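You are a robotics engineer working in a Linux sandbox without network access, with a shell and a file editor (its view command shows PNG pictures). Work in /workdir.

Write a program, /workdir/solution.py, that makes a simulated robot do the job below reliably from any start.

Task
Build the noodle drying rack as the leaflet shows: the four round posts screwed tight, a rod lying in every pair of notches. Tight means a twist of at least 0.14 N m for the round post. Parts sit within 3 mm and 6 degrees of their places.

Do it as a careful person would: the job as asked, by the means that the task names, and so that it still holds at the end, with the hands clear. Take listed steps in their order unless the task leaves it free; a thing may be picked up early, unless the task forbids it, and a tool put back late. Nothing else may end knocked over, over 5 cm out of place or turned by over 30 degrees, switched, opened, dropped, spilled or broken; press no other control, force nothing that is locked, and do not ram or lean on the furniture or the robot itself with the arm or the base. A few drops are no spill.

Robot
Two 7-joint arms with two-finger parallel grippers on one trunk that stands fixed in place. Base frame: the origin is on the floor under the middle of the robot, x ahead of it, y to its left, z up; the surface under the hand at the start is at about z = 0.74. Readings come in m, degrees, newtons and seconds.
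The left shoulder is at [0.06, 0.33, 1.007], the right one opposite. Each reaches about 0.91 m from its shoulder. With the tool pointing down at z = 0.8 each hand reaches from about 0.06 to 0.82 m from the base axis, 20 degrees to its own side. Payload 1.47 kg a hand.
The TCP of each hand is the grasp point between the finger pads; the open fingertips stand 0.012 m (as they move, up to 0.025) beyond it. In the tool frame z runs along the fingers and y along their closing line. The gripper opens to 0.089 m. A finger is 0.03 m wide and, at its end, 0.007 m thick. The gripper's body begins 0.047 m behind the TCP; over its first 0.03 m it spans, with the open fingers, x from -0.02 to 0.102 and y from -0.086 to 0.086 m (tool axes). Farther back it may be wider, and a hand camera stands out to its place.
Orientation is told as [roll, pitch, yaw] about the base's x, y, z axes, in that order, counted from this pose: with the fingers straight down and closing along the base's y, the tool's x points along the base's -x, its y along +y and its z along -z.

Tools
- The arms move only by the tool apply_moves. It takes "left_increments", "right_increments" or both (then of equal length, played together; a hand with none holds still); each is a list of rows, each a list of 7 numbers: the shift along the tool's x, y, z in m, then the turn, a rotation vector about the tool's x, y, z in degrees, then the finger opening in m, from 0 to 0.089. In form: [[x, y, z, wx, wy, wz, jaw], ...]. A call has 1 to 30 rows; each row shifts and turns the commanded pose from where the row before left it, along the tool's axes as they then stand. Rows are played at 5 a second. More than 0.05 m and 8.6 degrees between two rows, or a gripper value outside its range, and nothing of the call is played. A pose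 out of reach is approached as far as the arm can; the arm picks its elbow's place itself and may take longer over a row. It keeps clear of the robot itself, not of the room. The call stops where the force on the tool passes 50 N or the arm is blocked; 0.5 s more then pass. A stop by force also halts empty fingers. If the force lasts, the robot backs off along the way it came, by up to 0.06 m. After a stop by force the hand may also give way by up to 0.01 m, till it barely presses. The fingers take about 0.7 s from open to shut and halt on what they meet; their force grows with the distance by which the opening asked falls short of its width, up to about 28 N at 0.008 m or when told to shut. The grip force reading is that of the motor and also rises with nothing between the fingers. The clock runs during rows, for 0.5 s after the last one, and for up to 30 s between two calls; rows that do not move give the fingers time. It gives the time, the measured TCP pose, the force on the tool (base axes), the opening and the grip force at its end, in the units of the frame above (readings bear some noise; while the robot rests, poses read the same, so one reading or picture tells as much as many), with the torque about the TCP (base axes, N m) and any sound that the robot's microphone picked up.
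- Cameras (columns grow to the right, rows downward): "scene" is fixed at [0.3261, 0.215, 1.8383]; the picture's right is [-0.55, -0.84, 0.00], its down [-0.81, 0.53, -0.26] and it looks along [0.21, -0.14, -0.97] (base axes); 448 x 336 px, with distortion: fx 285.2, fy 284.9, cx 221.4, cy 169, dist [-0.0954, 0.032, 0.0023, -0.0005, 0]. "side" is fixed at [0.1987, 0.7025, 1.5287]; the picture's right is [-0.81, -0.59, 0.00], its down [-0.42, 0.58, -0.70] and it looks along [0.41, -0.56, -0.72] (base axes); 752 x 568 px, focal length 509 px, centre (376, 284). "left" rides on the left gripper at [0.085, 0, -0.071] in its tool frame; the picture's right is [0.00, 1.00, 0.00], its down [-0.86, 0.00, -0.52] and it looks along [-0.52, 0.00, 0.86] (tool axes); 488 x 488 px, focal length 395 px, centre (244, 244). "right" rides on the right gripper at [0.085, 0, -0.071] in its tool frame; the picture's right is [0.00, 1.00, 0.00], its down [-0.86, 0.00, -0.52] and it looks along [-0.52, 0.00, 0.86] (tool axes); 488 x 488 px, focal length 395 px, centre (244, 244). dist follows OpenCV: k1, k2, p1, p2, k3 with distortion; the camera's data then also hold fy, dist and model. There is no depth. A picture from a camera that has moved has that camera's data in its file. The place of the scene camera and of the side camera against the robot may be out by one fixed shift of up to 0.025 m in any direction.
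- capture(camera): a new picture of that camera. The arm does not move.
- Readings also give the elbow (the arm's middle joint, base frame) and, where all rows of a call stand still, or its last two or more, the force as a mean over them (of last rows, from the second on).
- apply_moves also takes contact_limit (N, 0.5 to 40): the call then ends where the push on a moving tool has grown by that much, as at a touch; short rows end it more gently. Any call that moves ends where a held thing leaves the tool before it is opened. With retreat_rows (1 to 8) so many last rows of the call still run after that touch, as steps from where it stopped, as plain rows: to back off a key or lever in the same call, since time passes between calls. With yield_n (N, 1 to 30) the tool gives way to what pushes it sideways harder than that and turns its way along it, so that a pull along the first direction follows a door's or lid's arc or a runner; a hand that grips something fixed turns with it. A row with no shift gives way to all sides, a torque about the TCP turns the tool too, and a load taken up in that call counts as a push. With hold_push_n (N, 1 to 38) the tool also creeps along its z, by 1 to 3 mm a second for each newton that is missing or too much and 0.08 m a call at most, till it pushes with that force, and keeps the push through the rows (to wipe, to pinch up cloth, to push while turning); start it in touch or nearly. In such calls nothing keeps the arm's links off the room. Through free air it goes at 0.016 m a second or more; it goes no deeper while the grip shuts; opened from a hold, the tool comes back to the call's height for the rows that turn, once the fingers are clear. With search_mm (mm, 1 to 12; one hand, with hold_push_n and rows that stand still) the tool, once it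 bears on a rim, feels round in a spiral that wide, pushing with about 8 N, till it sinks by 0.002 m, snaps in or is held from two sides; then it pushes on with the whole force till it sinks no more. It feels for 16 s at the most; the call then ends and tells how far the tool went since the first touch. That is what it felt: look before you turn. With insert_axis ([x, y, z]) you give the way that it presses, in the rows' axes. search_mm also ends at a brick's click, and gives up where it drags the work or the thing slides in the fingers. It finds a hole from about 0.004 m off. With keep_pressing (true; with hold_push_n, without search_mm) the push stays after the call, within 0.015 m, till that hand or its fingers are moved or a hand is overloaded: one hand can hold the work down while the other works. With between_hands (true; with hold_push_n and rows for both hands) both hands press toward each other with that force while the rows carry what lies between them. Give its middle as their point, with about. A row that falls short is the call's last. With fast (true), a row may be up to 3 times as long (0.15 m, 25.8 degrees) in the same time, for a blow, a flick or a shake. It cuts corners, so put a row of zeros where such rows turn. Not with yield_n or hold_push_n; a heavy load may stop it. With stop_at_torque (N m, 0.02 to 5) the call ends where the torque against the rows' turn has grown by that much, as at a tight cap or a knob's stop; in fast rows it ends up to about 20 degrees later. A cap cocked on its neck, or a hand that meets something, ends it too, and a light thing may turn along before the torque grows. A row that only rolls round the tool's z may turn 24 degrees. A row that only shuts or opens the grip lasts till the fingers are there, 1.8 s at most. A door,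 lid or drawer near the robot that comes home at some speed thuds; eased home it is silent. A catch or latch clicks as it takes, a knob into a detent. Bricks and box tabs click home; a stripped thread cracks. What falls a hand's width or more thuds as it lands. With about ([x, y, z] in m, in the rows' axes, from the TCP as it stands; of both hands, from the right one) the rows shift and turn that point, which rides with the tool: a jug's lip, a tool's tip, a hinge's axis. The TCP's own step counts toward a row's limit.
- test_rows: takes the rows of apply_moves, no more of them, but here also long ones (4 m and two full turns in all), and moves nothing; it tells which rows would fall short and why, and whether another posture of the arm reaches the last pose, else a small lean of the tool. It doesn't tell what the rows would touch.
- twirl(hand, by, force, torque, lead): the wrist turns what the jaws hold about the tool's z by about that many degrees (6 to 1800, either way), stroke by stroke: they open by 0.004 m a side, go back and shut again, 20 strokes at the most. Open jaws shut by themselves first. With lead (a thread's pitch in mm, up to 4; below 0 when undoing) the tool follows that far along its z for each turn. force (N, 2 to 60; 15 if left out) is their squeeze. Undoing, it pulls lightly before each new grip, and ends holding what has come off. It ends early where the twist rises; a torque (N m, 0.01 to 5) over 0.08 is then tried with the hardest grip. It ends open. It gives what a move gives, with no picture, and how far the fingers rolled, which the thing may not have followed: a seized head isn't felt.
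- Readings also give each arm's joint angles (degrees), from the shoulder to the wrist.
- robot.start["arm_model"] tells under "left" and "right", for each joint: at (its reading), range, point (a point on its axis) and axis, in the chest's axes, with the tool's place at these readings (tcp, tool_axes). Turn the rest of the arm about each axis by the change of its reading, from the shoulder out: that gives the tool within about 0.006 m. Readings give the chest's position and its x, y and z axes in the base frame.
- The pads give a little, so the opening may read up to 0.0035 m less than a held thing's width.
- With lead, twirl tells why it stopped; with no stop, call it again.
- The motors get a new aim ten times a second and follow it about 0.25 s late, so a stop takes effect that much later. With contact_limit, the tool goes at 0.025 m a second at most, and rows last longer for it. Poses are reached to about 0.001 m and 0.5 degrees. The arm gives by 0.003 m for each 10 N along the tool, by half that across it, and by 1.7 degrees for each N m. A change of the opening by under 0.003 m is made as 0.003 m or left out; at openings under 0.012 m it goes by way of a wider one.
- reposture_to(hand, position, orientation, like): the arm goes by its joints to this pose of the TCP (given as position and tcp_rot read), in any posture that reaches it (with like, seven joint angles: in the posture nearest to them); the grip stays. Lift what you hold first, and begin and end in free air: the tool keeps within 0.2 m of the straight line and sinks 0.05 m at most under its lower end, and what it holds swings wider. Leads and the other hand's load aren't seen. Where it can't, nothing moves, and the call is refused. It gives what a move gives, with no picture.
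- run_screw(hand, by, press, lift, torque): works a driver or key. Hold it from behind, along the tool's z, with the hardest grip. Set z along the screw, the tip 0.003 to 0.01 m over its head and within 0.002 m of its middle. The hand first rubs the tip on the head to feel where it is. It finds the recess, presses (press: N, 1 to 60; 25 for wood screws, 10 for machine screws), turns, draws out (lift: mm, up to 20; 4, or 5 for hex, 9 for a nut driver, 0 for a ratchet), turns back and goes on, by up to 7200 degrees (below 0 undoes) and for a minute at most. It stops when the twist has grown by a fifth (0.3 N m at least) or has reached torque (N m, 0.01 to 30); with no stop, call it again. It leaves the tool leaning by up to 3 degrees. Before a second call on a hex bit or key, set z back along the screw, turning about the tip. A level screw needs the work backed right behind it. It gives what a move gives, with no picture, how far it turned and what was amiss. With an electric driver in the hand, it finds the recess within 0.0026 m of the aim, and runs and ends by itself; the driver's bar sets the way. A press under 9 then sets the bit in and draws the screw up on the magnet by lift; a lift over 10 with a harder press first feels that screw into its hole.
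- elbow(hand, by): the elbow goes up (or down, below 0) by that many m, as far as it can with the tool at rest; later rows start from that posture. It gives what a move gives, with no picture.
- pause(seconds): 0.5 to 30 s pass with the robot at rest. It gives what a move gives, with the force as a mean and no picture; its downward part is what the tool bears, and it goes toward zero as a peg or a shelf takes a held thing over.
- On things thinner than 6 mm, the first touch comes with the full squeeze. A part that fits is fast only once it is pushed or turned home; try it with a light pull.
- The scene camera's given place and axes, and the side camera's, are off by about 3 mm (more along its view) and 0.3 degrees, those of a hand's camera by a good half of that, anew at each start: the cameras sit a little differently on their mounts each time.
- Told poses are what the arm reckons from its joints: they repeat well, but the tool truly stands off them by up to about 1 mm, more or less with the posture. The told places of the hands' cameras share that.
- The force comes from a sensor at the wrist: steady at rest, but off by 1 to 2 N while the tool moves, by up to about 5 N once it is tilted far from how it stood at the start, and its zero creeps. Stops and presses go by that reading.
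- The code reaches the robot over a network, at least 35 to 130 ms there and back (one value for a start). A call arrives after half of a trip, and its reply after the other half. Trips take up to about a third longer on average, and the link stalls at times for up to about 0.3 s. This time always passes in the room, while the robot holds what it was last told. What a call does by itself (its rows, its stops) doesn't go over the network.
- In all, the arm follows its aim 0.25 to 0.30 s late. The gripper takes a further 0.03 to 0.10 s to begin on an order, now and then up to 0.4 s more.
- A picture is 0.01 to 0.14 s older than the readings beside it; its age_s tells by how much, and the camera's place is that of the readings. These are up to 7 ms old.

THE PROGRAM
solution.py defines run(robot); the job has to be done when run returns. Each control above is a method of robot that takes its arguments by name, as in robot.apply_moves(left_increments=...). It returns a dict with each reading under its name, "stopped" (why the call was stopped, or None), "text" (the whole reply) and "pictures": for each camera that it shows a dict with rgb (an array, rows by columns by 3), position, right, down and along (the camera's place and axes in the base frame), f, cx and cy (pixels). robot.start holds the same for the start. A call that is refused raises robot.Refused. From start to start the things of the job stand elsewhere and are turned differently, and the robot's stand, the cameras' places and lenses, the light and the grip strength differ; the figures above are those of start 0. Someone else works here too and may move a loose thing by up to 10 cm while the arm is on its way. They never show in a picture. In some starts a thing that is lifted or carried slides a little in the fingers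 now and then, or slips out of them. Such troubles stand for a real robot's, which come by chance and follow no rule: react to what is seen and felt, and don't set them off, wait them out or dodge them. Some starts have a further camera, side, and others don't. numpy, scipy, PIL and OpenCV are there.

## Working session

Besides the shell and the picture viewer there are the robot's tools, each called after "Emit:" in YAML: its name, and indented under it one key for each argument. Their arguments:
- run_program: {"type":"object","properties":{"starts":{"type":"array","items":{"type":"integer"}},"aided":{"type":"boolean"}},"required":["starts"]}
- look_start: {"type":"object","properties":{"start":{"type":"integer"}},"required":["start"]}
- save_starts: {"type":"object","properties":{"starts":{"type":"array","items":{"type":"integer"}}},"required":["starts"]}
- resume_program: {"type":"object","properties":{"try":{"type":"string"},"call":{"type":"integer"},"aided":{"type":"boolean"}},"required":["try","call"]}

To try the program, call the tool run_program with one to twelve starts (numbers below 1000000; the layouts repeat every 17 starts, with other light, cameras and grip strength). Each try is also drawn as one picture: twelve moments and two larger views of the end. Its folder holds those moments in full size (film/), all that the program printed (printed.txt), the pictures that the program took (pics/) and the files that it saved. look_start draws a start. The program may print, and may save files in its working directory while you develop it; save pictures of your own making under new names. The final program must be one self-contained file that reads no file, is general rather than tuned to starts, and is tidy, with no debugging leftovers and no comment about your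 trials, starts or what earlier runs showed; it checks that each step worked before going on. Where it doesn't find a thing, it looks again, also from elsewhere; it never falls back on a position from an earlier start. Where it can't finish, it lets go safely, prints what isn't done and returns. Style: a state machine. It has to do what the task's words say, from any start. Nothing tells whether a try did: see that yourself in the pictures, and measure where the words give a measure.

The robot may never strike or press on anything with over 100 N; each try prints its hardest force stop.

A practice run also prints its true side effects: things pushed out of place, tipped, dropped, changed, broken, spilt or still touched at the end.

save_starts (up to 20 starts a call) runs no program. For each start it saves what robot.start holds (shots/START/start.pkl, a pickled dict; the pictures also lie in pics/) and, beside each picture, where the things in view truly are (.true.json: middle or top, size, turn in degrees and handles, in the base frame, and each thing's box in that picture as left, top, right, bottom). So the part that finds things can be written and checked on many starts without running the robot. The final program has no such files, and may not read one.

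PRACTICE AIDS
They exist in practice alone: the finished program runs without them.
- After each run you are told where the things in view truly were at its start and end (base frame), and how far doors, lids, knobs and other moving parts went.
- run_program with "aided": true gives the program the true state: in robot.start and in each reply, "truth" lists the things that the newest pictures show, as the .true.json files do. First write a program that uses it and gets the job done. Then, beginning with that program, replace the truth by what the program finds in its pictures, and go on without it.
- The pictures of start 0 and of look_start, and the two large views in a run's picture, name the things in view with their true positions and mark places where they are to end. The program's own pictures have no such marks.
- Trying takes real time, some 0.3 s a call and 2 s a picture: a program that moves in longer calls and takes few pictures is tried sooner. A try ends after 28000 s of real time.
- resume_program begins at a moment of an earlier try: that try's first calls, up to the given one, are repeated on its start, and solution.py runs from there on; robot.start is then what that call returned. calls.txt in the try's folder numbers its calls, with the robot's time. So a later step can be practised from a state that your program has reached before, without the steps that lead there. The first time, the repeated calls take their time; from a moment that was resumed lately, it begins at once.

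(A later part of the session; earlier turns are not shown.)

```bash
cd /workdir && cat src/e_scene.py src/f_plan.py
```

```text
# ---------------------------------------------------------------- what is where

STOCK = {RAIL: 4, ROD: 8, ROUND_POST: 4, SQUARE_POST: 4}
GOOD_FIT, FAIR_FIT = 0.45, 0.35
THREAD = 0.0042         # a round post slides onto its stud up to this far above its seat


class Slot:
    """A place on the rack; `entry` is how far above it a part first meets what holds it."""

    def __init__(self, step, shape, place, entry, supports=()):
        self.step, self.shape, self.place, self.entry, self.supports = step, shape, place, entry, supports
        self.part, self.tight, self.attempts = None, False, 0

    @property
    def done(self):
        return self.part is not None and (self.tight or self.shape is not ROUND_POST)

    def __str__(self):
        return f"step {self.step}, {self.shape.name} at {np.round(self.place[:3, 3], 3).tolist()} on the base"


def rack_slots():
    """The places of all parts, by the steps of the leaflet (step 1 is the base itself)."""
    slots, holders = [], [[]] * 4
    for step, shape, level in ((2, SQUARE_POST, 0.0), (5, ROUND_POST, POST + RAIL_BODY)):
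        into, onto = (TENON, STUD) if shape is SQUARE_POST else (STUD - RAIL_BODY, PIN)
        posts = [Slot(step, shape, pose((x, y, level)), into, below) for (x, y), below in zip(HOLES, holders)]
        rails = [Slot(step + 1, RAIL, pose((pair[0].place[0, 3], 0.0, level + POST), turn(Z, 90) @ LYING), onto, pair)
                 for pair in (posts[:2], posts[2:])]
        rods = [Slot(step + 2, ROD, pose((0.0, y, level + POST + RAIL_BODY + ROD_RADIUS), LYING), 0.009, rails)
                for y in NOTCHES]
        slots, holders = slots + posts + rails + rods, [[post] for post in posts]
    return slots


class Ground:
    """Heights of the table, the trays and other things, taken from their colours."""

    def __init__(self, views, base, parts):
        parts = [part for part in parts if np.min(part.balls() @ (0, 0, 1, -1)) > (TABLE + TRAY) / 2]
        colour = Survey(views, parts).colours((TABLE + TRAY) / 2)
        wooden = np.logical_or(*material(colour)).astype(np.uint8)
        edge = int(np.median(np.argmax(cv2.erode(wooden, np.ones((9, 1))), 0))) - 4
        self.edge = Survey.grid[max(edge, 0), 0, 0]
        on_base = outside_base(base.pose, np.dstack([Survey.grid, wooden])) < 0.006
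        other = ((wooden == 0) & ~on_base & (Survey.grid[..., 0] > self.edge + 0.004)).astype(np.uint8)
        other = cv2.morphologyEx(other, cv2.MORPH_CLOSE, np.ones((3, 3)))
        count, labels = cv2.connectedComponents(cv2.morphologyEx(other, cv2.MORPH_OPEN, np.ones((21, 21))))
        laden = {labels[self.cells(part.middle)] for part in parts}
        self.heights = np.full(labels.shape, TABLE, np.float32)
        for label in range(1, count):
            patch = (labels == label).astype(np.uint8)
            corners = cv2.minAreaRect(cv2.findNonZero(patch))
            if label in laden:
                cv2.fillConvexPoly(self.heights, np.rint(cv2.boxPoints(corners)).astype(np.int32), TRAY)
            else:
                patch = cv2.morphologyEx(cv2.dilate(patch, np.ones((31, 31))) * other, cv2.MORPH_CLOSE, np.ones((13, 13)))
                depth = cv2.distanceTransform(patch, cv2.DIST_L2, 3) * CELL
                patch = (patch > 0) & (self.heights == TABLE)
                self.heights[patch] = TABLE + np.minimum(0.02 + 1.5 * depth[patch], 0.2)
        self.room = cv2.distanceTransform((self.heights < TABLE + 0.001).astype(np.uint8), cv2.DIST_L2, 3) * CELL

    @staticmethod
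    def cells(points):
        index = np.rint((np.asarray(points)[..., :2] - Survey.grid[0, 0]) / CELL).astype(int)
        return tuple(np.moveaxis(np.clip(index, 0, np.array(Survey.grid.shape[:2]) - 1), -1, 0))


def outside_base(base, points):
    """How far points lie outside the outline of the base at pose `base`."""
    return np.max(np.abs(carried(inverse(base), points)[..., :2]) - BASE_HALF, -1)


class Scene:
    """The base, the parts on it and the loose ones, kept up to date from pictures."""

    def __init__(self):
        self.base, self.ground = None, None
        self.slots, self.loose = rack_slots(), []
        self.holders = np.zeros((0, 4))      # cups, pegs and cradles on the trays, as balls
        self.mirages = []                    # matches that a closer look did not bear out

    def rack(self):
        return [self.base] + [slot.part for slot in self.slots if slot.part]

    def others(self, *parts):
        return [part for part in self.rack() + self.loose if part not in parts]

    def missing(self, shape):
        return STOCK[shape] - sum(part.shape is shape for part in self.others())

    def height(self, points):
        on_base = outside_base(self.base.pose, points) < 0.003
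        return np.maximum(self.ground.heights[Ground.cells(points)], BASE_TOP * on_base)

    def obstacles(self, *but):
        return np.vstack([self.holders] + [part.balls() for part in self.others(self.base, *but)])

    def open_space(self, *but):
        """For every cell of the ground, how far around it is level and bare."""
        heights = self.height(np.dstack([Survey.grid, self.ground.heights])).astype(np.float32)
        bare = (cv2.morphologyEx(heights, cv2.MORPH_GRADIENT, np.ones((3, 3))) < 0.002) & (heights < BASE_TOP + 0.001)
        bare &= Survey.grid[..., 0] > self.ground.edge
        bare[Ground.cells(self.obstacles(*but))] = False
        return cv2.distanceTransform(bare.astype(np.uint8), cv2.DIST_L2, 3) * CELL

    def headroom(self, tool, opening):
        """How far the hand stays above the ground."""
        corners = carried(tool, hand_corners(opening))
        return np.min(corners[:, 2] - self.height(corners))

    def clearance(self, tool, opening, obstacles, load=None):
        """The smallest gap between the hand, with what it holds, and everything else; the ground may come closer."""
        gap = min(hand_gap(hand_boxes(opening), tool, obstacles), self.headroom(tool, opening) + 0.003)
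        return min(gap, self.part_clearance(Part(load.shape, tool @ load.pose), obstacles)) if load else gap

    def part_clearance(self, part, obstacles):
        balls = part.balls()[::2]
        gaps = length(balls[:, None, :3] - obstacles[:, :3]) - balls[:, 3:] - obstacles[:, 3]
        return min(gaps.min(initial=1.0), np.min(balls[:, 2] - balls[:, 3] - self.height(balls[:, :3])))

    def target(self, slot):
        """Where the slot's part belongs, going by the parts that carry it."""
        place = self.base.pose @ slot.place
        supports = [support.part for support in slot.supports if support.part]
        if not supports:
            return place
        if slot.shape is ROD:
            points = [min(carried(rail.pose, [(RAIL_BODY, 0, notch) for notch in NOTCHES]),
                          key=lambda point: length(point - place[:3, 3])) for rail in supports]
        else:
            points = [carried(post.pose, (0, 0, POST + 0.02)) for post in supports]
        shift = (np.mean(points, 0) - place[:3, 3]) * (1, 1, 0)
        if slot.shape is ROD:
            shift -= place[:3, 2] * (shift @ place[:3, 2])
        if len(points) == 2:
            place = turned(place, place[:3, 3], Z, wrapped(heading(points[1] - points[0]) - heading(place[:3, 2]), 180))
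        return shifted(place, shift)

    def in_place(self, slot, part, slack=0.0):
        """Whether the part sits in the slot, with a margin for what pictures cannot tell."""
        place = self.base.pose @ slot.place
        offset = part.middle - Part(slot.shape, place).middle
        if slot.shape is ROUND_POST:
            offset[2] -= np.clip(offset[2], 0.0, THREAD)
        tilt = abs(wrapped(angle_between(part.pose[:3, 2], place[:3, 2]), 180))
        tilt = max(tilt, angle_between(part.pose[:3, 0], Z)) if slot.shape is RAIL else tilt
        lengthwise = abs(offset @ place[:3, 2]) if slot.shape is ROD else 0.0
        return length(offset[:2]) < 0.0028 + slack and abs(offset[2]) < 0.004 and tilt < 5.0 and lengthwise < 0.0018 + slack

    def measure(self, part, views, shift, spin):
        """Where a resting part is in a close look, if it is near where it was thought to be; else None."""
        spread, others = [shift, shift, 0.0007, 0.4, 0.4, spin], self.others(part)
        found = fit([part], views, others, pose(part.middle), spread)
        result = Part(part.shape, found.motion @ part.pose)
        if found.score < FAIR_FIT or not has_its_colour(result, views, others):
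            return None
        for step in (-0.034, -0.017, 0.017, 0.034) if part.shape is RAIL else ():      # its teeth repeat
            rival = Part(RAIL, result.pose @ pose(step * Z))
            if fit([rival], views, others, pose(rival.middle), spread).score > found.score:
                return None
        return result.pose

    def locate(self, part, views, shift, tilt, least=GOOD_FIT):
        """Fits a part's pose, searching on where the match is a poor one; returns the score, or 0 if not found."""
        roll = 0.0 if part.shape in (ROUND_POST, ROD) else tilt
        vaguest = [0.002, 0.002, 0.0005, 0, 0, 12.0] if part.shape is SQUARE_POST else [0.0005, 0.0005, 0.008, 0, 0, 0]
        best = Fit(np.eye(4), 0.0, 0, None)
        for stage, spread in enumerate(([shift] * 3 + [tilt, tilt, roll], vaguest,
                                        [1.5 * shift] * 3 + [3 * tilt, 3 * tilt, 6 * roll], [0.001] * 3 + [1.0, 1.0, roll])):
            if stage == 0 or stage == 1 and part.shape is ROD or 0.2 < best.score < 0.66:
                trial = Part(part.shape, best.motion @ part.pose)
                found = fit([trial], views, self.others(part), pose(trial.middle, trial.pose[:3, :3]), spread)
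                if found.score > best.score and found.seen > 30:
                    best = found._replace(motion=found.motion @ best.motion)
        moved = Part(part.shape, best.motion @ part.pose)
        if best.score < least or not has_its_colour(moved, views, self.others(part)):
            return 0.0
        part.pose = moved.pose
        return best.score

    def refit_rack(self, views, focus, shift, spin, within=np.inf):
        """Measures anew where the base stands, with everything on it; tells whether it was seen."""
        found = fit(self.rack(), views, self.loose, pose(focus), [shift, shift, 0.0005, 0.0, 0.0, spin], within)
        if found.score > FAIR_FIT:
            self.move_rack(found.motion)
        return found.score > FAIR_FIT

    def move_rack(self, motion):
        for part in self.rack():
            part.pose = motion @ part.pose

    def find_base(self, views):
        """Looks for the base all over the table; what stands on it goes along."""
        best = Fit(None, FAIR_FIT, 0, None)
        for guess in Survey(views).candidates(BASE, RESTS[BASE][0], TABLE, 6):
            found = fit([guess], views, [], guess.pose, [0.004, 0.004, 0.0, 0.0, 0.0, 1.5])
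            if found.score > best.score:
                best = found._replace(motion=found.motion @ guess.pose)
        if best.motion is None:
            return False
        self.base = self.base or Part(BASE, best.motion)
        flip = pose(rotation=turn(Z, 180 * (best.motion[:3, 0] @ self.base.pose[:3, 0] < 0)))
        self.move_rack(best.motion @ flip @ inverse(self.base.pose))
        return True

    def find_loose(self, views, shape, floors, rests):
        """Adds the best matches for the missing parts of one shape."""
        survey, scored = Survey(views, self.others(self.base)), []
        for floor, rest in itertools.product(floors, rests):
            for guess in survey.candidates(shape, rest, floor, 4 + 3 * self.missing(shape)):
                if all(overlap(guess, other) < 0.008 for other in self.others()):
                    score = self.locate(guess, views, 0.003, 1.5)
                    doubted = any(length(guess.middle - mirage.middle) < 0.008 for mirage in self.mirages)
                    if score > GOOD_FIT + 0.15 * doubted:
                        scored.append((score, guess))
        for _, part in sorted(scored, key=lambda entry: -entry[0]):
            if self.missing(shape) > 0 and all(overlap(part, other) < 0.005 for other in self.others()):
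                self.loose.append(part)

    def take_stock(self, views):
        """Keeps the loose parts that are still in place and looks for the others, in likely places first."""
        self.loose = [part for part in self.loose if self.locate(part, views, 0.002, 1.0)]
        on_rack = sorted({round(slot.part.balls()[:, 2].max() + 0.004, 2) for slot in self.slots
                          if slot.part and slot.shape in (RAIL, ROD)})
        for floors, count in (([TRAY - 0.001], 1), ([TRAY - 0.004, BASE_TOP] + on_rack, None)):
            for shape in STOCK:
                if self.missing(shape) > 0:
                    self.find_loose(views, shape, floors, RESTS[shape][:count])

    def review(self, views):
        """Measures the topmost parts of the rack; those that are gone or out of place leave their slots."""
        for slot in reversed(self.slots):
            if slot.part and not any(slot in other.supports for other in self.slots if other.part):
                part, before = slot.part, slot.part.pose
                if not self.locate(part, views, 0.0015, 0.7, FAIR_FIT):
                    print(f"{slot}: not seen there")
                    slot.part, slot.tight = None, False
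                elif not slot.tight and not self.in_place(slot, part):
                    print(f"{slot}: out of place")
                    slot.part = None
                    self.loose.append(part)
                elif slot.shape in (SQUARE_POST, ROUND_POST):
                    part.pose = before

    def note_holders(self):
        """Remembers the cups, pegs and cradles that the parts rest in at the start."""
        for part in self.loose:
            if part.shape in (SQUARE_POST, ROUND_POST) and part.pose[2, 2] > 0.98:
                radius = 0.013 if part.shape is SQUARE_POST else 0.005
                self.holders = np.vstack([self.holders, [*part.pose[:2, 3], TRAY + 0.004, radius]])
            elif part.shape is ROD and part.pose[2, 3] > TRAY + 0.011:
                cradles = carried(part.pose, [(0, 0, -0.11), (0, 0, 0.11)]) - 0.008 * Z
                self.holders = np.vstack([self.holders, np.column_stack([cradles, (0.011, 0.011)])])



# ---------------------------------------------------------------- planning

PAD = 0.011             # how far the fingertips reach past the line along which they hold a part
LIFT = 0.035            # the straight way up that frees a part from what holds it
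SHALLOW_PAD = -0.0035   # the same for a rail that is to be tipped over an edge
TIPPING = 55.0
TILTS = (0, 8, -8, 15, -15, 22, -22, 30, -30, 38, -38, 46, -46)

# How a part is held: its width, the opening to approach with, points to hold it by (best first),
# the steps in which the fingers can go round it, and the turns that leave it looking the same.
Handling = namedtuple("Handling", "width opening holds roll_step symmetries")
Plan = namedtuple("Plan", "arm part grip opening goal cost")


def symmetries(roll_step, flips):
    return np.array([pose(rotation=turn(X, flip) @ turn(Z, roll)) for flip in flips for roll in range(0, 360, roll_step)])


POST_HOLDS = [(0, 0, POST - 0.016), (0, 0, POST - 0.028), (0, 0, POST - 0.042)]
HANDLING = {
    SQUARE_POST: Handling(0.022, 0.037, POST_HOLDS, 90, symmetries(90, [0])),
    ROUND_POST: Handling(0.022, 0.037, POST_HOLDS, 15, symmetries(15, [0])),
    RAIL: Handling(0.022, 0.035, [(0.0125, 0, z) for z in (0, 0.034, -0.034)], 90, symmetries(360, [0, 180])),
    ROD: Handling(0.012, 0.021, [(0, 0, z) for z in (0, 0.025, -0.025, 0.05, -0.05, 0.075, -0.075)], 15,
                  symmetries(15, [0, 180]))}


def grasps(scene, part, pad=PAD):
    """Tool poses that hold the part with the fingertips clear of the ground, and a cost for each."""
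    handling = HANDLING[part.shape]
    first_roll = heading(part.pose[2, :2]) + 90.0 if handling.roll_step < 90 else 0.0
    tools, costs = [], []
    for roll in range(0, 360, handling.roll_step):
        closing = part.pose[:3, :3] @ toward(first_roll + roll)
        if abs(closing[2]) > (0.3 if handling.roll_step < 90 else 0.72):
            continue
        for tilt, (rank, hold) in itertools.product(TILTS, enumerate(handling.holds)):
            along = turn(closing, tilt) @ unit(closing * closing[2] - Z)
            tool = pose(carried(part.pose, hold) - (finger_tip(0.0) - pad) * along,
                        np.column_stack([np.cross(closing, along), closing, along]))
            back = max(0.002 - scene.headroom(tool, handling.opening), 0.0) / max(-along[2], 0.1)
            slant = abs(along @ part.pose[:3, 2])
            if (pad - back) * np.sqrt(max(1 - slant ** 2, 0.0)) + 0.015 * slant > min(pad - 0.001, 0.004) and back < 0.015:
                tools.append(shifted(tool, -back * along))
                costs.append(0.3 * rank + 30.0 * back)
    return np.reshape(tools, (-1, 4, 4)), np.array(costs)


def strain(arm, tools):
    return np.maximum(arm.effort(tools), arm.effort(shifted(tools, LIFT * Z)))


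def access(scene, tool, opening, obstacles):
    """The clearance of a hand that comes straight down to `tool`."""
    return min(scene.clearance(shifted(tool, height * Z), opening, obstacles) for height in (0.0, 0.02, 0.05))


def released(tool, shape):
    """The pose that lets go of a part without the lower finger sinking."""
    handling = HANDLING[shape]
    return shifted(tool, abs(tool[2, 1]) * (handling.opening - handling.width) / 2 * Z)


def plans(scene, arms, parts, goals, pad=PAD):
    """Ways to bring one of `parts` to one of the poses `goals`, roomy and easy ones first."""
    tables, totals = [], []
    for part in parts:
        tools, costs = grasps(scene, part, pad)
        apart = max(outside_base(scene.base.pose, part.balls()[:, :3]).min(), 0.0)      # the rack soon shuts in near parts
        for order, arm in enumerate(arms):
            cost = costs + strain(arm, tools) + 0.3 * order + 1.5 * apart + 25.0 * min(apart, 0.12)
            picks = tools[np.isfinite(cost)]
            places = goals @ (inverse(part.pose) @ picks)[:, None]
            total = cost[np.isfinite(cost), None] + strain(arm, places)
            tables += [(arm, part, picks, places, *index) for index in np.argwhere(np.isfinite(total))]
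            totals += total[np.isfinite(total)].tolist()
    obstacles = {part: scene.obstacles(part) for part in parts}

    @functools.lru_cache(maxsize=None)
    def room_to_pick(part, tool):
        tool, opening = np.frombuffer(tool).reshape(4, 4), HANDLING[part.shape].opening
        return min(access(scene, tool, opening, obstacles[part]), hand_gap(hand_boxes(opening)[10:], tool, part.balls()))

    order, tight = np.argsort(totals), []
    for index in order:
        arm, part, picks, places, pick, place = tables[index]
        opening = HANDLING[part.shape].opening
        room = room_to_pick(part, picks[pick].tobytes())
        if room > 0.0005:
            room = min(room, access(scene, released(places[pick, place], part.shape), opening, obstacles[part]))
            plan = Plan(arm, part, inverse(picks[pick]) @ part.pose, opening, goals[place], totals[index])
            if room > 0.003:
                yield plan
            elif room > 0.0005:
                tight.append(plan)
            if tight and totals[index] > tight[0].cost + 2.0:
                yield tight.pop(0)
    yield from tight


def resting_places(scene, part, rotation, near):
    """Poses of the part, with these axes or turned about the vertical, on bare level ground; nearest first."""
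    space, places = scene.open_space(part), []
    spots = Survey.grid[::12, ::12].reshape(-1, 2)
    for angle in range(0, 360, 30):
        axes = turn(Z, angle) @ rotation
        footprint = spots[:, None] + (part.shape.balls[:, :3] @ axes.T)[:, :2]
        room = np.minimum(space[Ground.cells(footprint)].min(1), 0.05)
        for spot, margin in zip(spots[room > 0.022], room[room > 0.022]):
            height = scene.height(np.append(spot, 0.0)) - np.min(part.shape.edges[:, 0] @ axes[2])
            places.append((length(spot - near[:2]) - 8.0 * margin, pose([*spot, height], axes)))
    return [place for _, place in sorted(places, key=lambda entry: entry[0])]


def rail_roll(rail):
    return angle_between(rail[:3, 0], Z)


def detours(scene, arms, part, goals):
    """Ways to put a part down so that it can then be taken to one of `goals`; a rail on its side is tipped up."""
    variants = HANDLING[part.shape].symmetries[::max(1, 90 // HANDLING[part.shape].roll_step // 2)]
    if part.shape is RAIL and rail_roll(part.pose) > 60.0:
        roll = 90.0 * round(rail_roll(part.pose) / 90.0) - TIPPING
        places = resting_places(scene, part, LYING @ turn(Z, roll), part.middle)[:400:2]
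        if places:
            yield from plans(scene, arms, [part], (np.array(places)[:, None] @ variants).reshape(-1, 4, 4), SHALLOW_PAD)
        return
    for place in resting_places(scene, part, LYING, (part.middle + scene.base.middle) / 2)[:420:7]:
        start, part.pose = part.pose, place
        useful = next(plans(scene, arms, [part], goals), None)
        part.pose = start
        if useful:
            yield from itertools.islice(plans(scene, arms, [part], place @ variants), 2)


def come_to_rest(shape, where):
    """Where a part ends up that is let go at this pose: a rail that leans on an edge falls over."""
    if shape is not RAIL:
        return where
    corners = carried(where, RAIL.edges[:, 0])
    fall = rail_roll(where) - 90.0 * np.floor((rail_roll(where) + 10.0) / 90.0)
    return turned(where, corners[corners[:, 2].argmin()], unit(np.cross(where[:3, 0], Z)), fall)


def route(scene, arm, goal, step):
    """Poses from here to `goal`, by the lowest way over the things in between."""
    start, obstacles = arm.pose, scene.obstacles()
    opening = round(arm.read("width"), 3)
    wanted = min(0.015, *(scene.clearance(end, opening, obstacles, arm.load) - 0.002 for end in (start, goal)))
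    best, best_gap = None, -np.inf
    for height in (0.0, *np.arange(max(start[2, 3], goal[2, 3]), 1.2, 0.025)):
        corners = [shifted(end, (height - end[2, 3]) * Z) for end in (start, goal) if height > end[2, 3] + 0.002]
        poses = arm.path([corner for corner in corners for _ in range(2)] + [goal], step, 7.5)
        poses = [arm.within_reach(tool) for tool in poses[:-1]] + [goal]
        gap = min(scene.clearance(tool, opening, obstacles, arm.load) for tool in poses)
        if gap > best_gap + 0.001:
            best, best_gap = poses, gap
        if gap > wanted:
            break
    return best


def strokes(scene, arm, post):
    """The tool poses of the longest easy stroke that screws the standing round post down."""
    hold, obstacles = carried(post.pose, POST_HOLDS[0]), scene.obstacles(post)
    opening, outward = HANDLING[ROUND_POST].opening, arm.bearing(hold)
    best, best_merit = [], -np.inf
    for lean in TILTS[:1] + TILTS[1::2]:
        rotation = hand_rotation(180.0 + outward, lean * toward(outward))
        middle = pose(hold - (finger_tip(0.0) - PAD) * rotation[:, 2], rotation)

        def usable(tool):
            return np.isfinite(arm.effort(shifted(tool, 0.015 * Z))) and scene.clearance(tool, opening, obstacles) > 0.003

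        halves = [list(itertools.takewhile(usable, (turned(middle, hold, Z, way * angle) for angle in range(first, 101, 8))))
                  for way, first in ((1, 0), (-1, 8))]
        stroke = halves[0][::-1] + halves[1] if halves[0] else []
        if len(stroke) > 3 and len(stroke) - 0.45 * lean > best_merit:
            best, best_merit = stroke, len(stroke) - 0.45 * lean
    return best


PUSH_OPENING = 0.07
Push = namedtuple("Push", "arm tools base")


def awkwardness(scene, arms, bases):
    """For each pose of the base, how hard its top places are for the arms that have the parts at hand."""
    total = np.zeros(len(bases))
    for slot in scene.slots[10:]:
        stock = [part.middle for part in scene.loose if part.shape is slot.shape] or [scene.base.middle]
        arm = min(arms, key=lambda arm: length(arm.shoulder - np.mean(stock, 0)))
        tools, costs = grasps(scene, Part(slot.shape, scene.base.pose @ slot.place))
        tools = bases[:, None] @ (inverse(scene.base.pose) @ tools[costs < 0.2])
        total += np.minimum(strain(arm, tools).min(1), 25.0)
    return total


def base_room(scene, base):
    """The margin that the base at this pose keeps from the table's edge, the trays and loose parts."""
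    rim = carried(base, BASE.edges[:, 0])
    parts = np.vstack([part.balls() for part in scene.loose] + [[0, 0, 0, 0]])
    return min(rim[:, 0].min() - scene.ground.edge + 0.015, scene.ground.room[Ground.cells(rim)].min() - 0.012,
               np.min(outside_base(base, parts[:, :3]) - parts[:, 3]) - 0.025)


def pushes(scene, arms):
    """Ways to slide the base, with two fingertips on one side, to where the rack is easier to build."""
    base, slides = scene.base.pose, []
    room = min(base_room(scene, base) - 0.001, 0.0)
    for side, slant, distance, spin in itertools.product(range(4), (-18, -9, 0, 9, 18), np.arange(0.02, 0.13, 0.01),
                                                         (-14, -7, 0, 7, 14)):
        depth, width = np.roll(BASE_HALF, side)
        inward, along = base[:3, :3] @ toward(90 * side), base[:3, :3] @ toward(90 * side + 90)
        # where on that side a push gives this motion, for a plate that rubs evenly all over
        offset = -(0.1 ** 2 * np.radians(spin) / distance + depth * toward(slant)[1]) / toward(slant)[0]
        steps = [turned(shifted(base, share * distance * turn(Z, slant + share * spin / 2) @ inward),
                        base[:3, 3] + share * distance * turn(Z, slant + share * spin / 2) @ inward, Z, share * spin)
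                 for share in np.linspace(0.0, 1.0, 5)]
        if abs(offset) < width - 0.055 and all(base_room(scene, step) > room for step in steps[:0:-1]):
            slides.append((base[:3, 3] - depth * inward + offset * along, inward, steps, 10 * distance + 0.03 * abs(spin)))
    costs = awkwardness(scene, arms, np.array([slide[2][-1] for slide in slides] + [base]))
    costs[:-1] += [slide[3] + 5.0 for slide in slides]
    obstacles = scene.obstacles()
    for index in itertools.takewhile(lambda index: index < len(slides), np.argsort(costs)):
        contact, inward, steps, _ = slides[index]
        for lean, arm, flip in itertools.product((0, 10, 18, 25, 32, 38), arms, (0, 180)):
            rotation = hand_rotation(heading(inward) + flip, -lean * inward)
            low = max(scene.height(contact - 0.03 * inward), TABLE) + 0.006
            corner = contact - (BASE_TOP - low) * (np.tan(np.radians(lean)) * inward + Z)
            tool = pose(corner - finger_tip(PUSH_OPENING) * rotation[:, 2] - 0.015 * (turn(np.cross(Z, inward), lean) @ inward),
                        rotation)
            tools = [shifted(tool, -0.014 * inward)] + [step @ inverse(base) @ tool for step in steps]
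            if np.isfinite(strain(arm, np.array(tools))).all() and access(scene, tools[0], PUSH_OPENING, obstacles) > 0.004 \
                    and all(hand_gap(hand_boxes(PUSH_OPENING), tool, obstacles) > 0.004 for tool in tools):
                yield Push(arm, tools, steps[-1])
                break
```

```bash
cd /workdir && cat dev/hook.py; ls dev runs runs/016_start0; nproc; free -g
```

```text
# ==== DEV HOOK
import pickle, time, traceback, sys
np.set_printoptions(precision=4, suppress=True, linewidth=200)
LOG = []
class Recorder:
    def __init__(s, robot):
        s.r = robot; s.start = robot.start; s.Refused = robot.Refused; s.calls = []; s.t = 0.0; s.truth = robot.start.get('truth')
        s.first = s.pack(robot.start); s.n = 0
    def pack(s, reply):
        out = {k: v for k, v in reply.items() if k not in ('pictures',)}
        out['pictures'] = {c: {**{k: v for k, v in p.items() if k != 'rgb'}, 'png': cv2.imencode('.png', p['rgb'])[1]} for c, p in (reply.get('pictures') or {}).items()}
        return out
    def __getattr__(s, name):
        def call(**kw):
            s.n += 1
            try:
                reply = getattr(s.r, name)(**kw)
            except s.r.Refused as e:
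                s.calls.append((name, kw, str(e))); log('REFUSED', name, e); raise
            s.calls.append((name, kw, s.pack(reply))); s.t = reply.get('time_s', s.t)
            if reply.get('truth'): s.truth = reply['truth']
            if name == 'apply_moves':
                h = 'left' if 'left_increments' in kw else 'right'
                extra = [l for l in reply['text'].split('\n') if not l.startswith(('left', 'right', 'chest', 'time_s', 'stopped', 'truth')) and l.strip()]
                opts = {k: v for k, v in kw.items() if 'increments' not in k}
                log('   ', h[0], len(kw[h + '_increments']), 'p', reply[h + '_position'], reply[h + '_tcp_rot'], 'F', reply[h + '_ft_force'], 'T', reply[h + '_ft_torque'], 'w', reply[h + '_width'], opts or '', (reply['stopped'] or '')[:90], str(extra)[:300] if extra else '')
            elif name == 'test_rows' and any('short' in k for k in reply): log('    test_rows', reply['text'][:200])
            elif name == 'capture': log('    capture', kw['camera'])
            return reply
        return call
REC = None
def log(*a):
    LOG.append('%4d %7.1f ' % (REC.n, REC.t) + ' '.join(str(x) for x in a))
_print = print
def print(*a):
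    log('PRINT', *a); _print('%.0f' % REC.t, *a)
_fit = fit
VERBOSE = [True]
def fit(parts, views, others, frame, spread, *a, **k):
    f = _fit(parts, views, others, frame, spread, *a, **k)
    if VERBOSE[0]:
        c = frame[:3, 3]
        log('      fit', parts[0].shape.name, len(parts), 'views', len(views), 'score %.2f' % f.score, f.seen, 'at', c, 'd', np.round((carried(f.motion, c) - c) * 1000, 1), np.round(rotation_vector(f.motion[:3, :3]), 1))
    return f
_find_loose = Scene.find_loose
def find_loose(self, views, shape, floors, rests):
    VERBOSE[0] = False; n = len(self.loose); t = time.process_time()
    _find_loose(self, views, shape, floors, rests)
    for p in self.loose[n:]:
        log('      found', p.shape.name, p.middle, 'axis', p.pose[:3, 2], 'x', p.pose[:3, 0], '%.2f' % _fit([p], views, self.others(p), pose(p.middle), [.001] * 3 + [.5] * 3).score)
    log('      searched', shape.name, floors, '%.0fs' % (time.process_time() - t))
    VERBOSE[0] = True
Scene.find_loose = find_loose
def _wrap(name):
    f = getattr(Builder, name)
    def g(self, *a):
        log(name.upper(), self.arm.name, self.slot or '')
        if name == 'approach':
            p = self.plan; log('    plan', p.arm.name, p.part.middle, 'cost %.1f' % p.cost, 'lean', lean_of(p.part.pose @ inverse(p.grip)), lean_of(p.goal @ inverse(p.grip)), 'grip', p.grip[:3, 3], 'detour', self.detour)
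        if STOP(self, name): raise KeyboardInterrupt
        r = f(self, *a)
        if name == 'final_twist': log('    twist %.3f' % r); TW.append(round(r, 2))
        return r
    setattr(Builder, name, g)
TW = []
def STOP(self, name): return False
for _n in [s.name.lower() for s in State if s is not State.DONE] + ['final_twist', 'set_aside']: _wrap(_n)
BUILDER = None
def run(robot, dump=True):
    global REC, BUILDER
    REC = Recorder(robot); t = time.time(); c = time.process_time()
    BUILDER = b = Builder(REC)
    try:
        b.run()
    except KeyboardInterrupt:
        pass
    except Exception:
        _print(traceback.format_exc()[-1500:]); log(traceback.format_exc())
    finally:
        _print('sim %.0fs real %.0fs cpu %.0fs calls %d surveys %d halts %d shifts %d twists %s' % (REC.t, time.time() - t, time.process_time() - c, REC.n, b.surveys, b.halts, b.shifts, TW))
        if dump:
            open('log.txt', 'w').write('\n'.join(LOG) + '\n')
            pickle.dump((REC.first, REC.calls), open('calls.pkl', 'wb'))
dev:
e1.py
e10.py
e2.py
e3.py
e4.py
e5.py
e6.py
e7.py
e8.py
e9.py
geo.py
hook.py
mounts.pkl
o1.py
p1.py
reach.py
scenes.pkl
show.py
t1.py
t2.py
t3.py
t4.py
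t5.py
t6.py
t7.py
t8.py
t9.py
vlib.py
xlib.py

runs:
002_start5
003_start0
004_start0
005_start17
006_start0
006_start13
006_start30
006_start34
006_start47
006_start51
006_start64
006_start68
007_start68
008_start68
009_start68
010_start17
011_start17
012_start17
013_start9
014_start1
014_start5
014_start9
015_start1
015_start10
015_start14
015_start15
015_start16
015_start2
015_start4
015_start5
015_start7
015_start9
016_start0

runs/016_start0:
calls.pkl
calls.txt
film
film.png
log.txt
pics
printed.txt
solution.py
2
               total        used        free      shared  buff/cache   available
Mem:               3           0           3           0           0           3
Swap:              0           0           0
```

```bash
cd /workdir && cat runs/016_start0/printed.txt; grep -n "SEAT.*rod" runs/016_start0/log.txt | head -30
```

```text
273 stopped while trying to bring it over its place and look at both: stopped in row 11 (right hand): the held thing left the tool; the commanded pose is now the measured one
274 a square post slipped out of the fingers
597 step 4, rod at [0.0, 0.051, 0.117] on the base: out of place
597 step 4, rod at [0.0, 0.017, 0.117] on the base: out of place
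597 step 4, rod at [0.0, -0.051, 0.117] on the base: out of place
641 step 4, rod at [0.0, -0.051, 0.117] on the base: it does not go in
668 step 4, rod at [0.0, -0.051, 0.117] on the base: it does not go in
944 stopped while trying to bring it over its place and look at both: stopped in row 9 (right hand): the held thing left the tool; the commanded pose is now the measured one
946 a round post slipped out of the fingers
987 step 4, rod at [0.0, 0.017, 0.117] on the base: out of place
987 step 4, rod at [0.0, -0.017, 0.117] on the base: out of place
1041 step 4, rod at [0.0, -0.017, 0.117] on the base: it does not go in
1069 step 4, rod at [0.0, -0.017, 0.117] on the base: it does not go in
1124 step 4, rod at [0.0, -0.017, 0.117] on the base: it does not go in
1153 step 4, rod at [0.0, -0.017, 0.117] on the base: it does not go in
1181 step 4, rod at [0.0, -0.017, 0.117] on the base: it does not go in
1238 step 4, rod at [0.0, -0.017, 0.117] on the base: it does not go in
1266 step 4, rod at [0.0, -0.017, 0.117] on the base: it does not go in
1294 step 4, rod at [0.0, -0.017, 0.117] on the base: it does not go in
1316 not done: step 4, rod at [0.0, -0.017, 0.117] on the base
1316 not done: step 4, rod at [0.0, 0.017, 0.117] on the base
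1316 not done: step 5, round post at [-0.125, 0.085, 0.111] on the base
1316 not done: step 5, round post at [0.125, -0.085, 0.111] on the base
1316 not done: step 5, round post at [0.125, 0.085, 0.111] on the base
1316 not done: step 6, rail at [-0.125, 0.0, 0.206] on the base
1316 not done: step 6, rail at [0.125, 0.0, 0.206] on the base
1316 not done: step 7, rod at [0.0, -0.051, 0.228] on the base
1316 not done: step 7, rod at [0.0, -0.017, 0.228] on the base
1316 not done: step 7, rod at [0.0, 0.017, 0.228] on the base
1316 not done: step 7, rod at [0.0, 0.051, 0.228] on the base
sim 1316s real 977s cpu 102s calls 717 surveys 3 halts 2 shifts 1 twists [np.float64(0.21)]
481: 259   479.4 SEAT left step 4, rod at [0.0, -0.051, 0.117] on the base
514: 279   509.7 SEAT left step 4, rod at [0.0, -0.017, 0.117] on the base
550: 302   542.7 SEAT left step 4, rod at [0.0, 0.017, 0.117] on the base
585: 324   575.2 SEAT left step 4, rod at [0.0, 0.051, 0.117] on the base
647: 355   615.0 SEAT left step 4, rod at [0.0, -0.051, 0.117] on the base
665: 367   643.9 SEAT left step 4, rod at [0.0, -0.051, 0.117] on the base
713: 397   700.1 SEAT left step 4, rod at [0.0, -0.051, 0.117] on the base
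748: 419   729.2 SEAT left step 4, rod at [0.0, 0.017, 0.117] on the base
780: 438   756.1 SEAT left step 4, rod at [0.0, 0.051, 0.117] on the base
1030: 580  1016.3 SEAT left step 4, rod at [0.0, -0.017, 0.117] on the base
1047: 591  1044.0 SEAT left step 4, rod at [0.0, -0.017, 0.117] on the base
1095: 621  1099.4 SEAT left step 4, rod at [0.0, -0.017, 0.117] on the base
1112: 632  1127.3 SEAT left step 4, rod at [0.0, -0.017, 0.117] on the base
1130: 644  1156.1 SEAT left step 4, rod at [0.0, -0.017, 0.117] on the base
1179: 675  1213.3 SEAT left step 4, rod at [0.0, -0.017, 0.117] on the base
1195: 685  1240.5 SEAT left step 4, rod at [0.0, -0.017, 0.117] on the base
1213: 697  1269.4 SEAT left step 4, rod at [0.0, -0.017, 0.117] on the base
```

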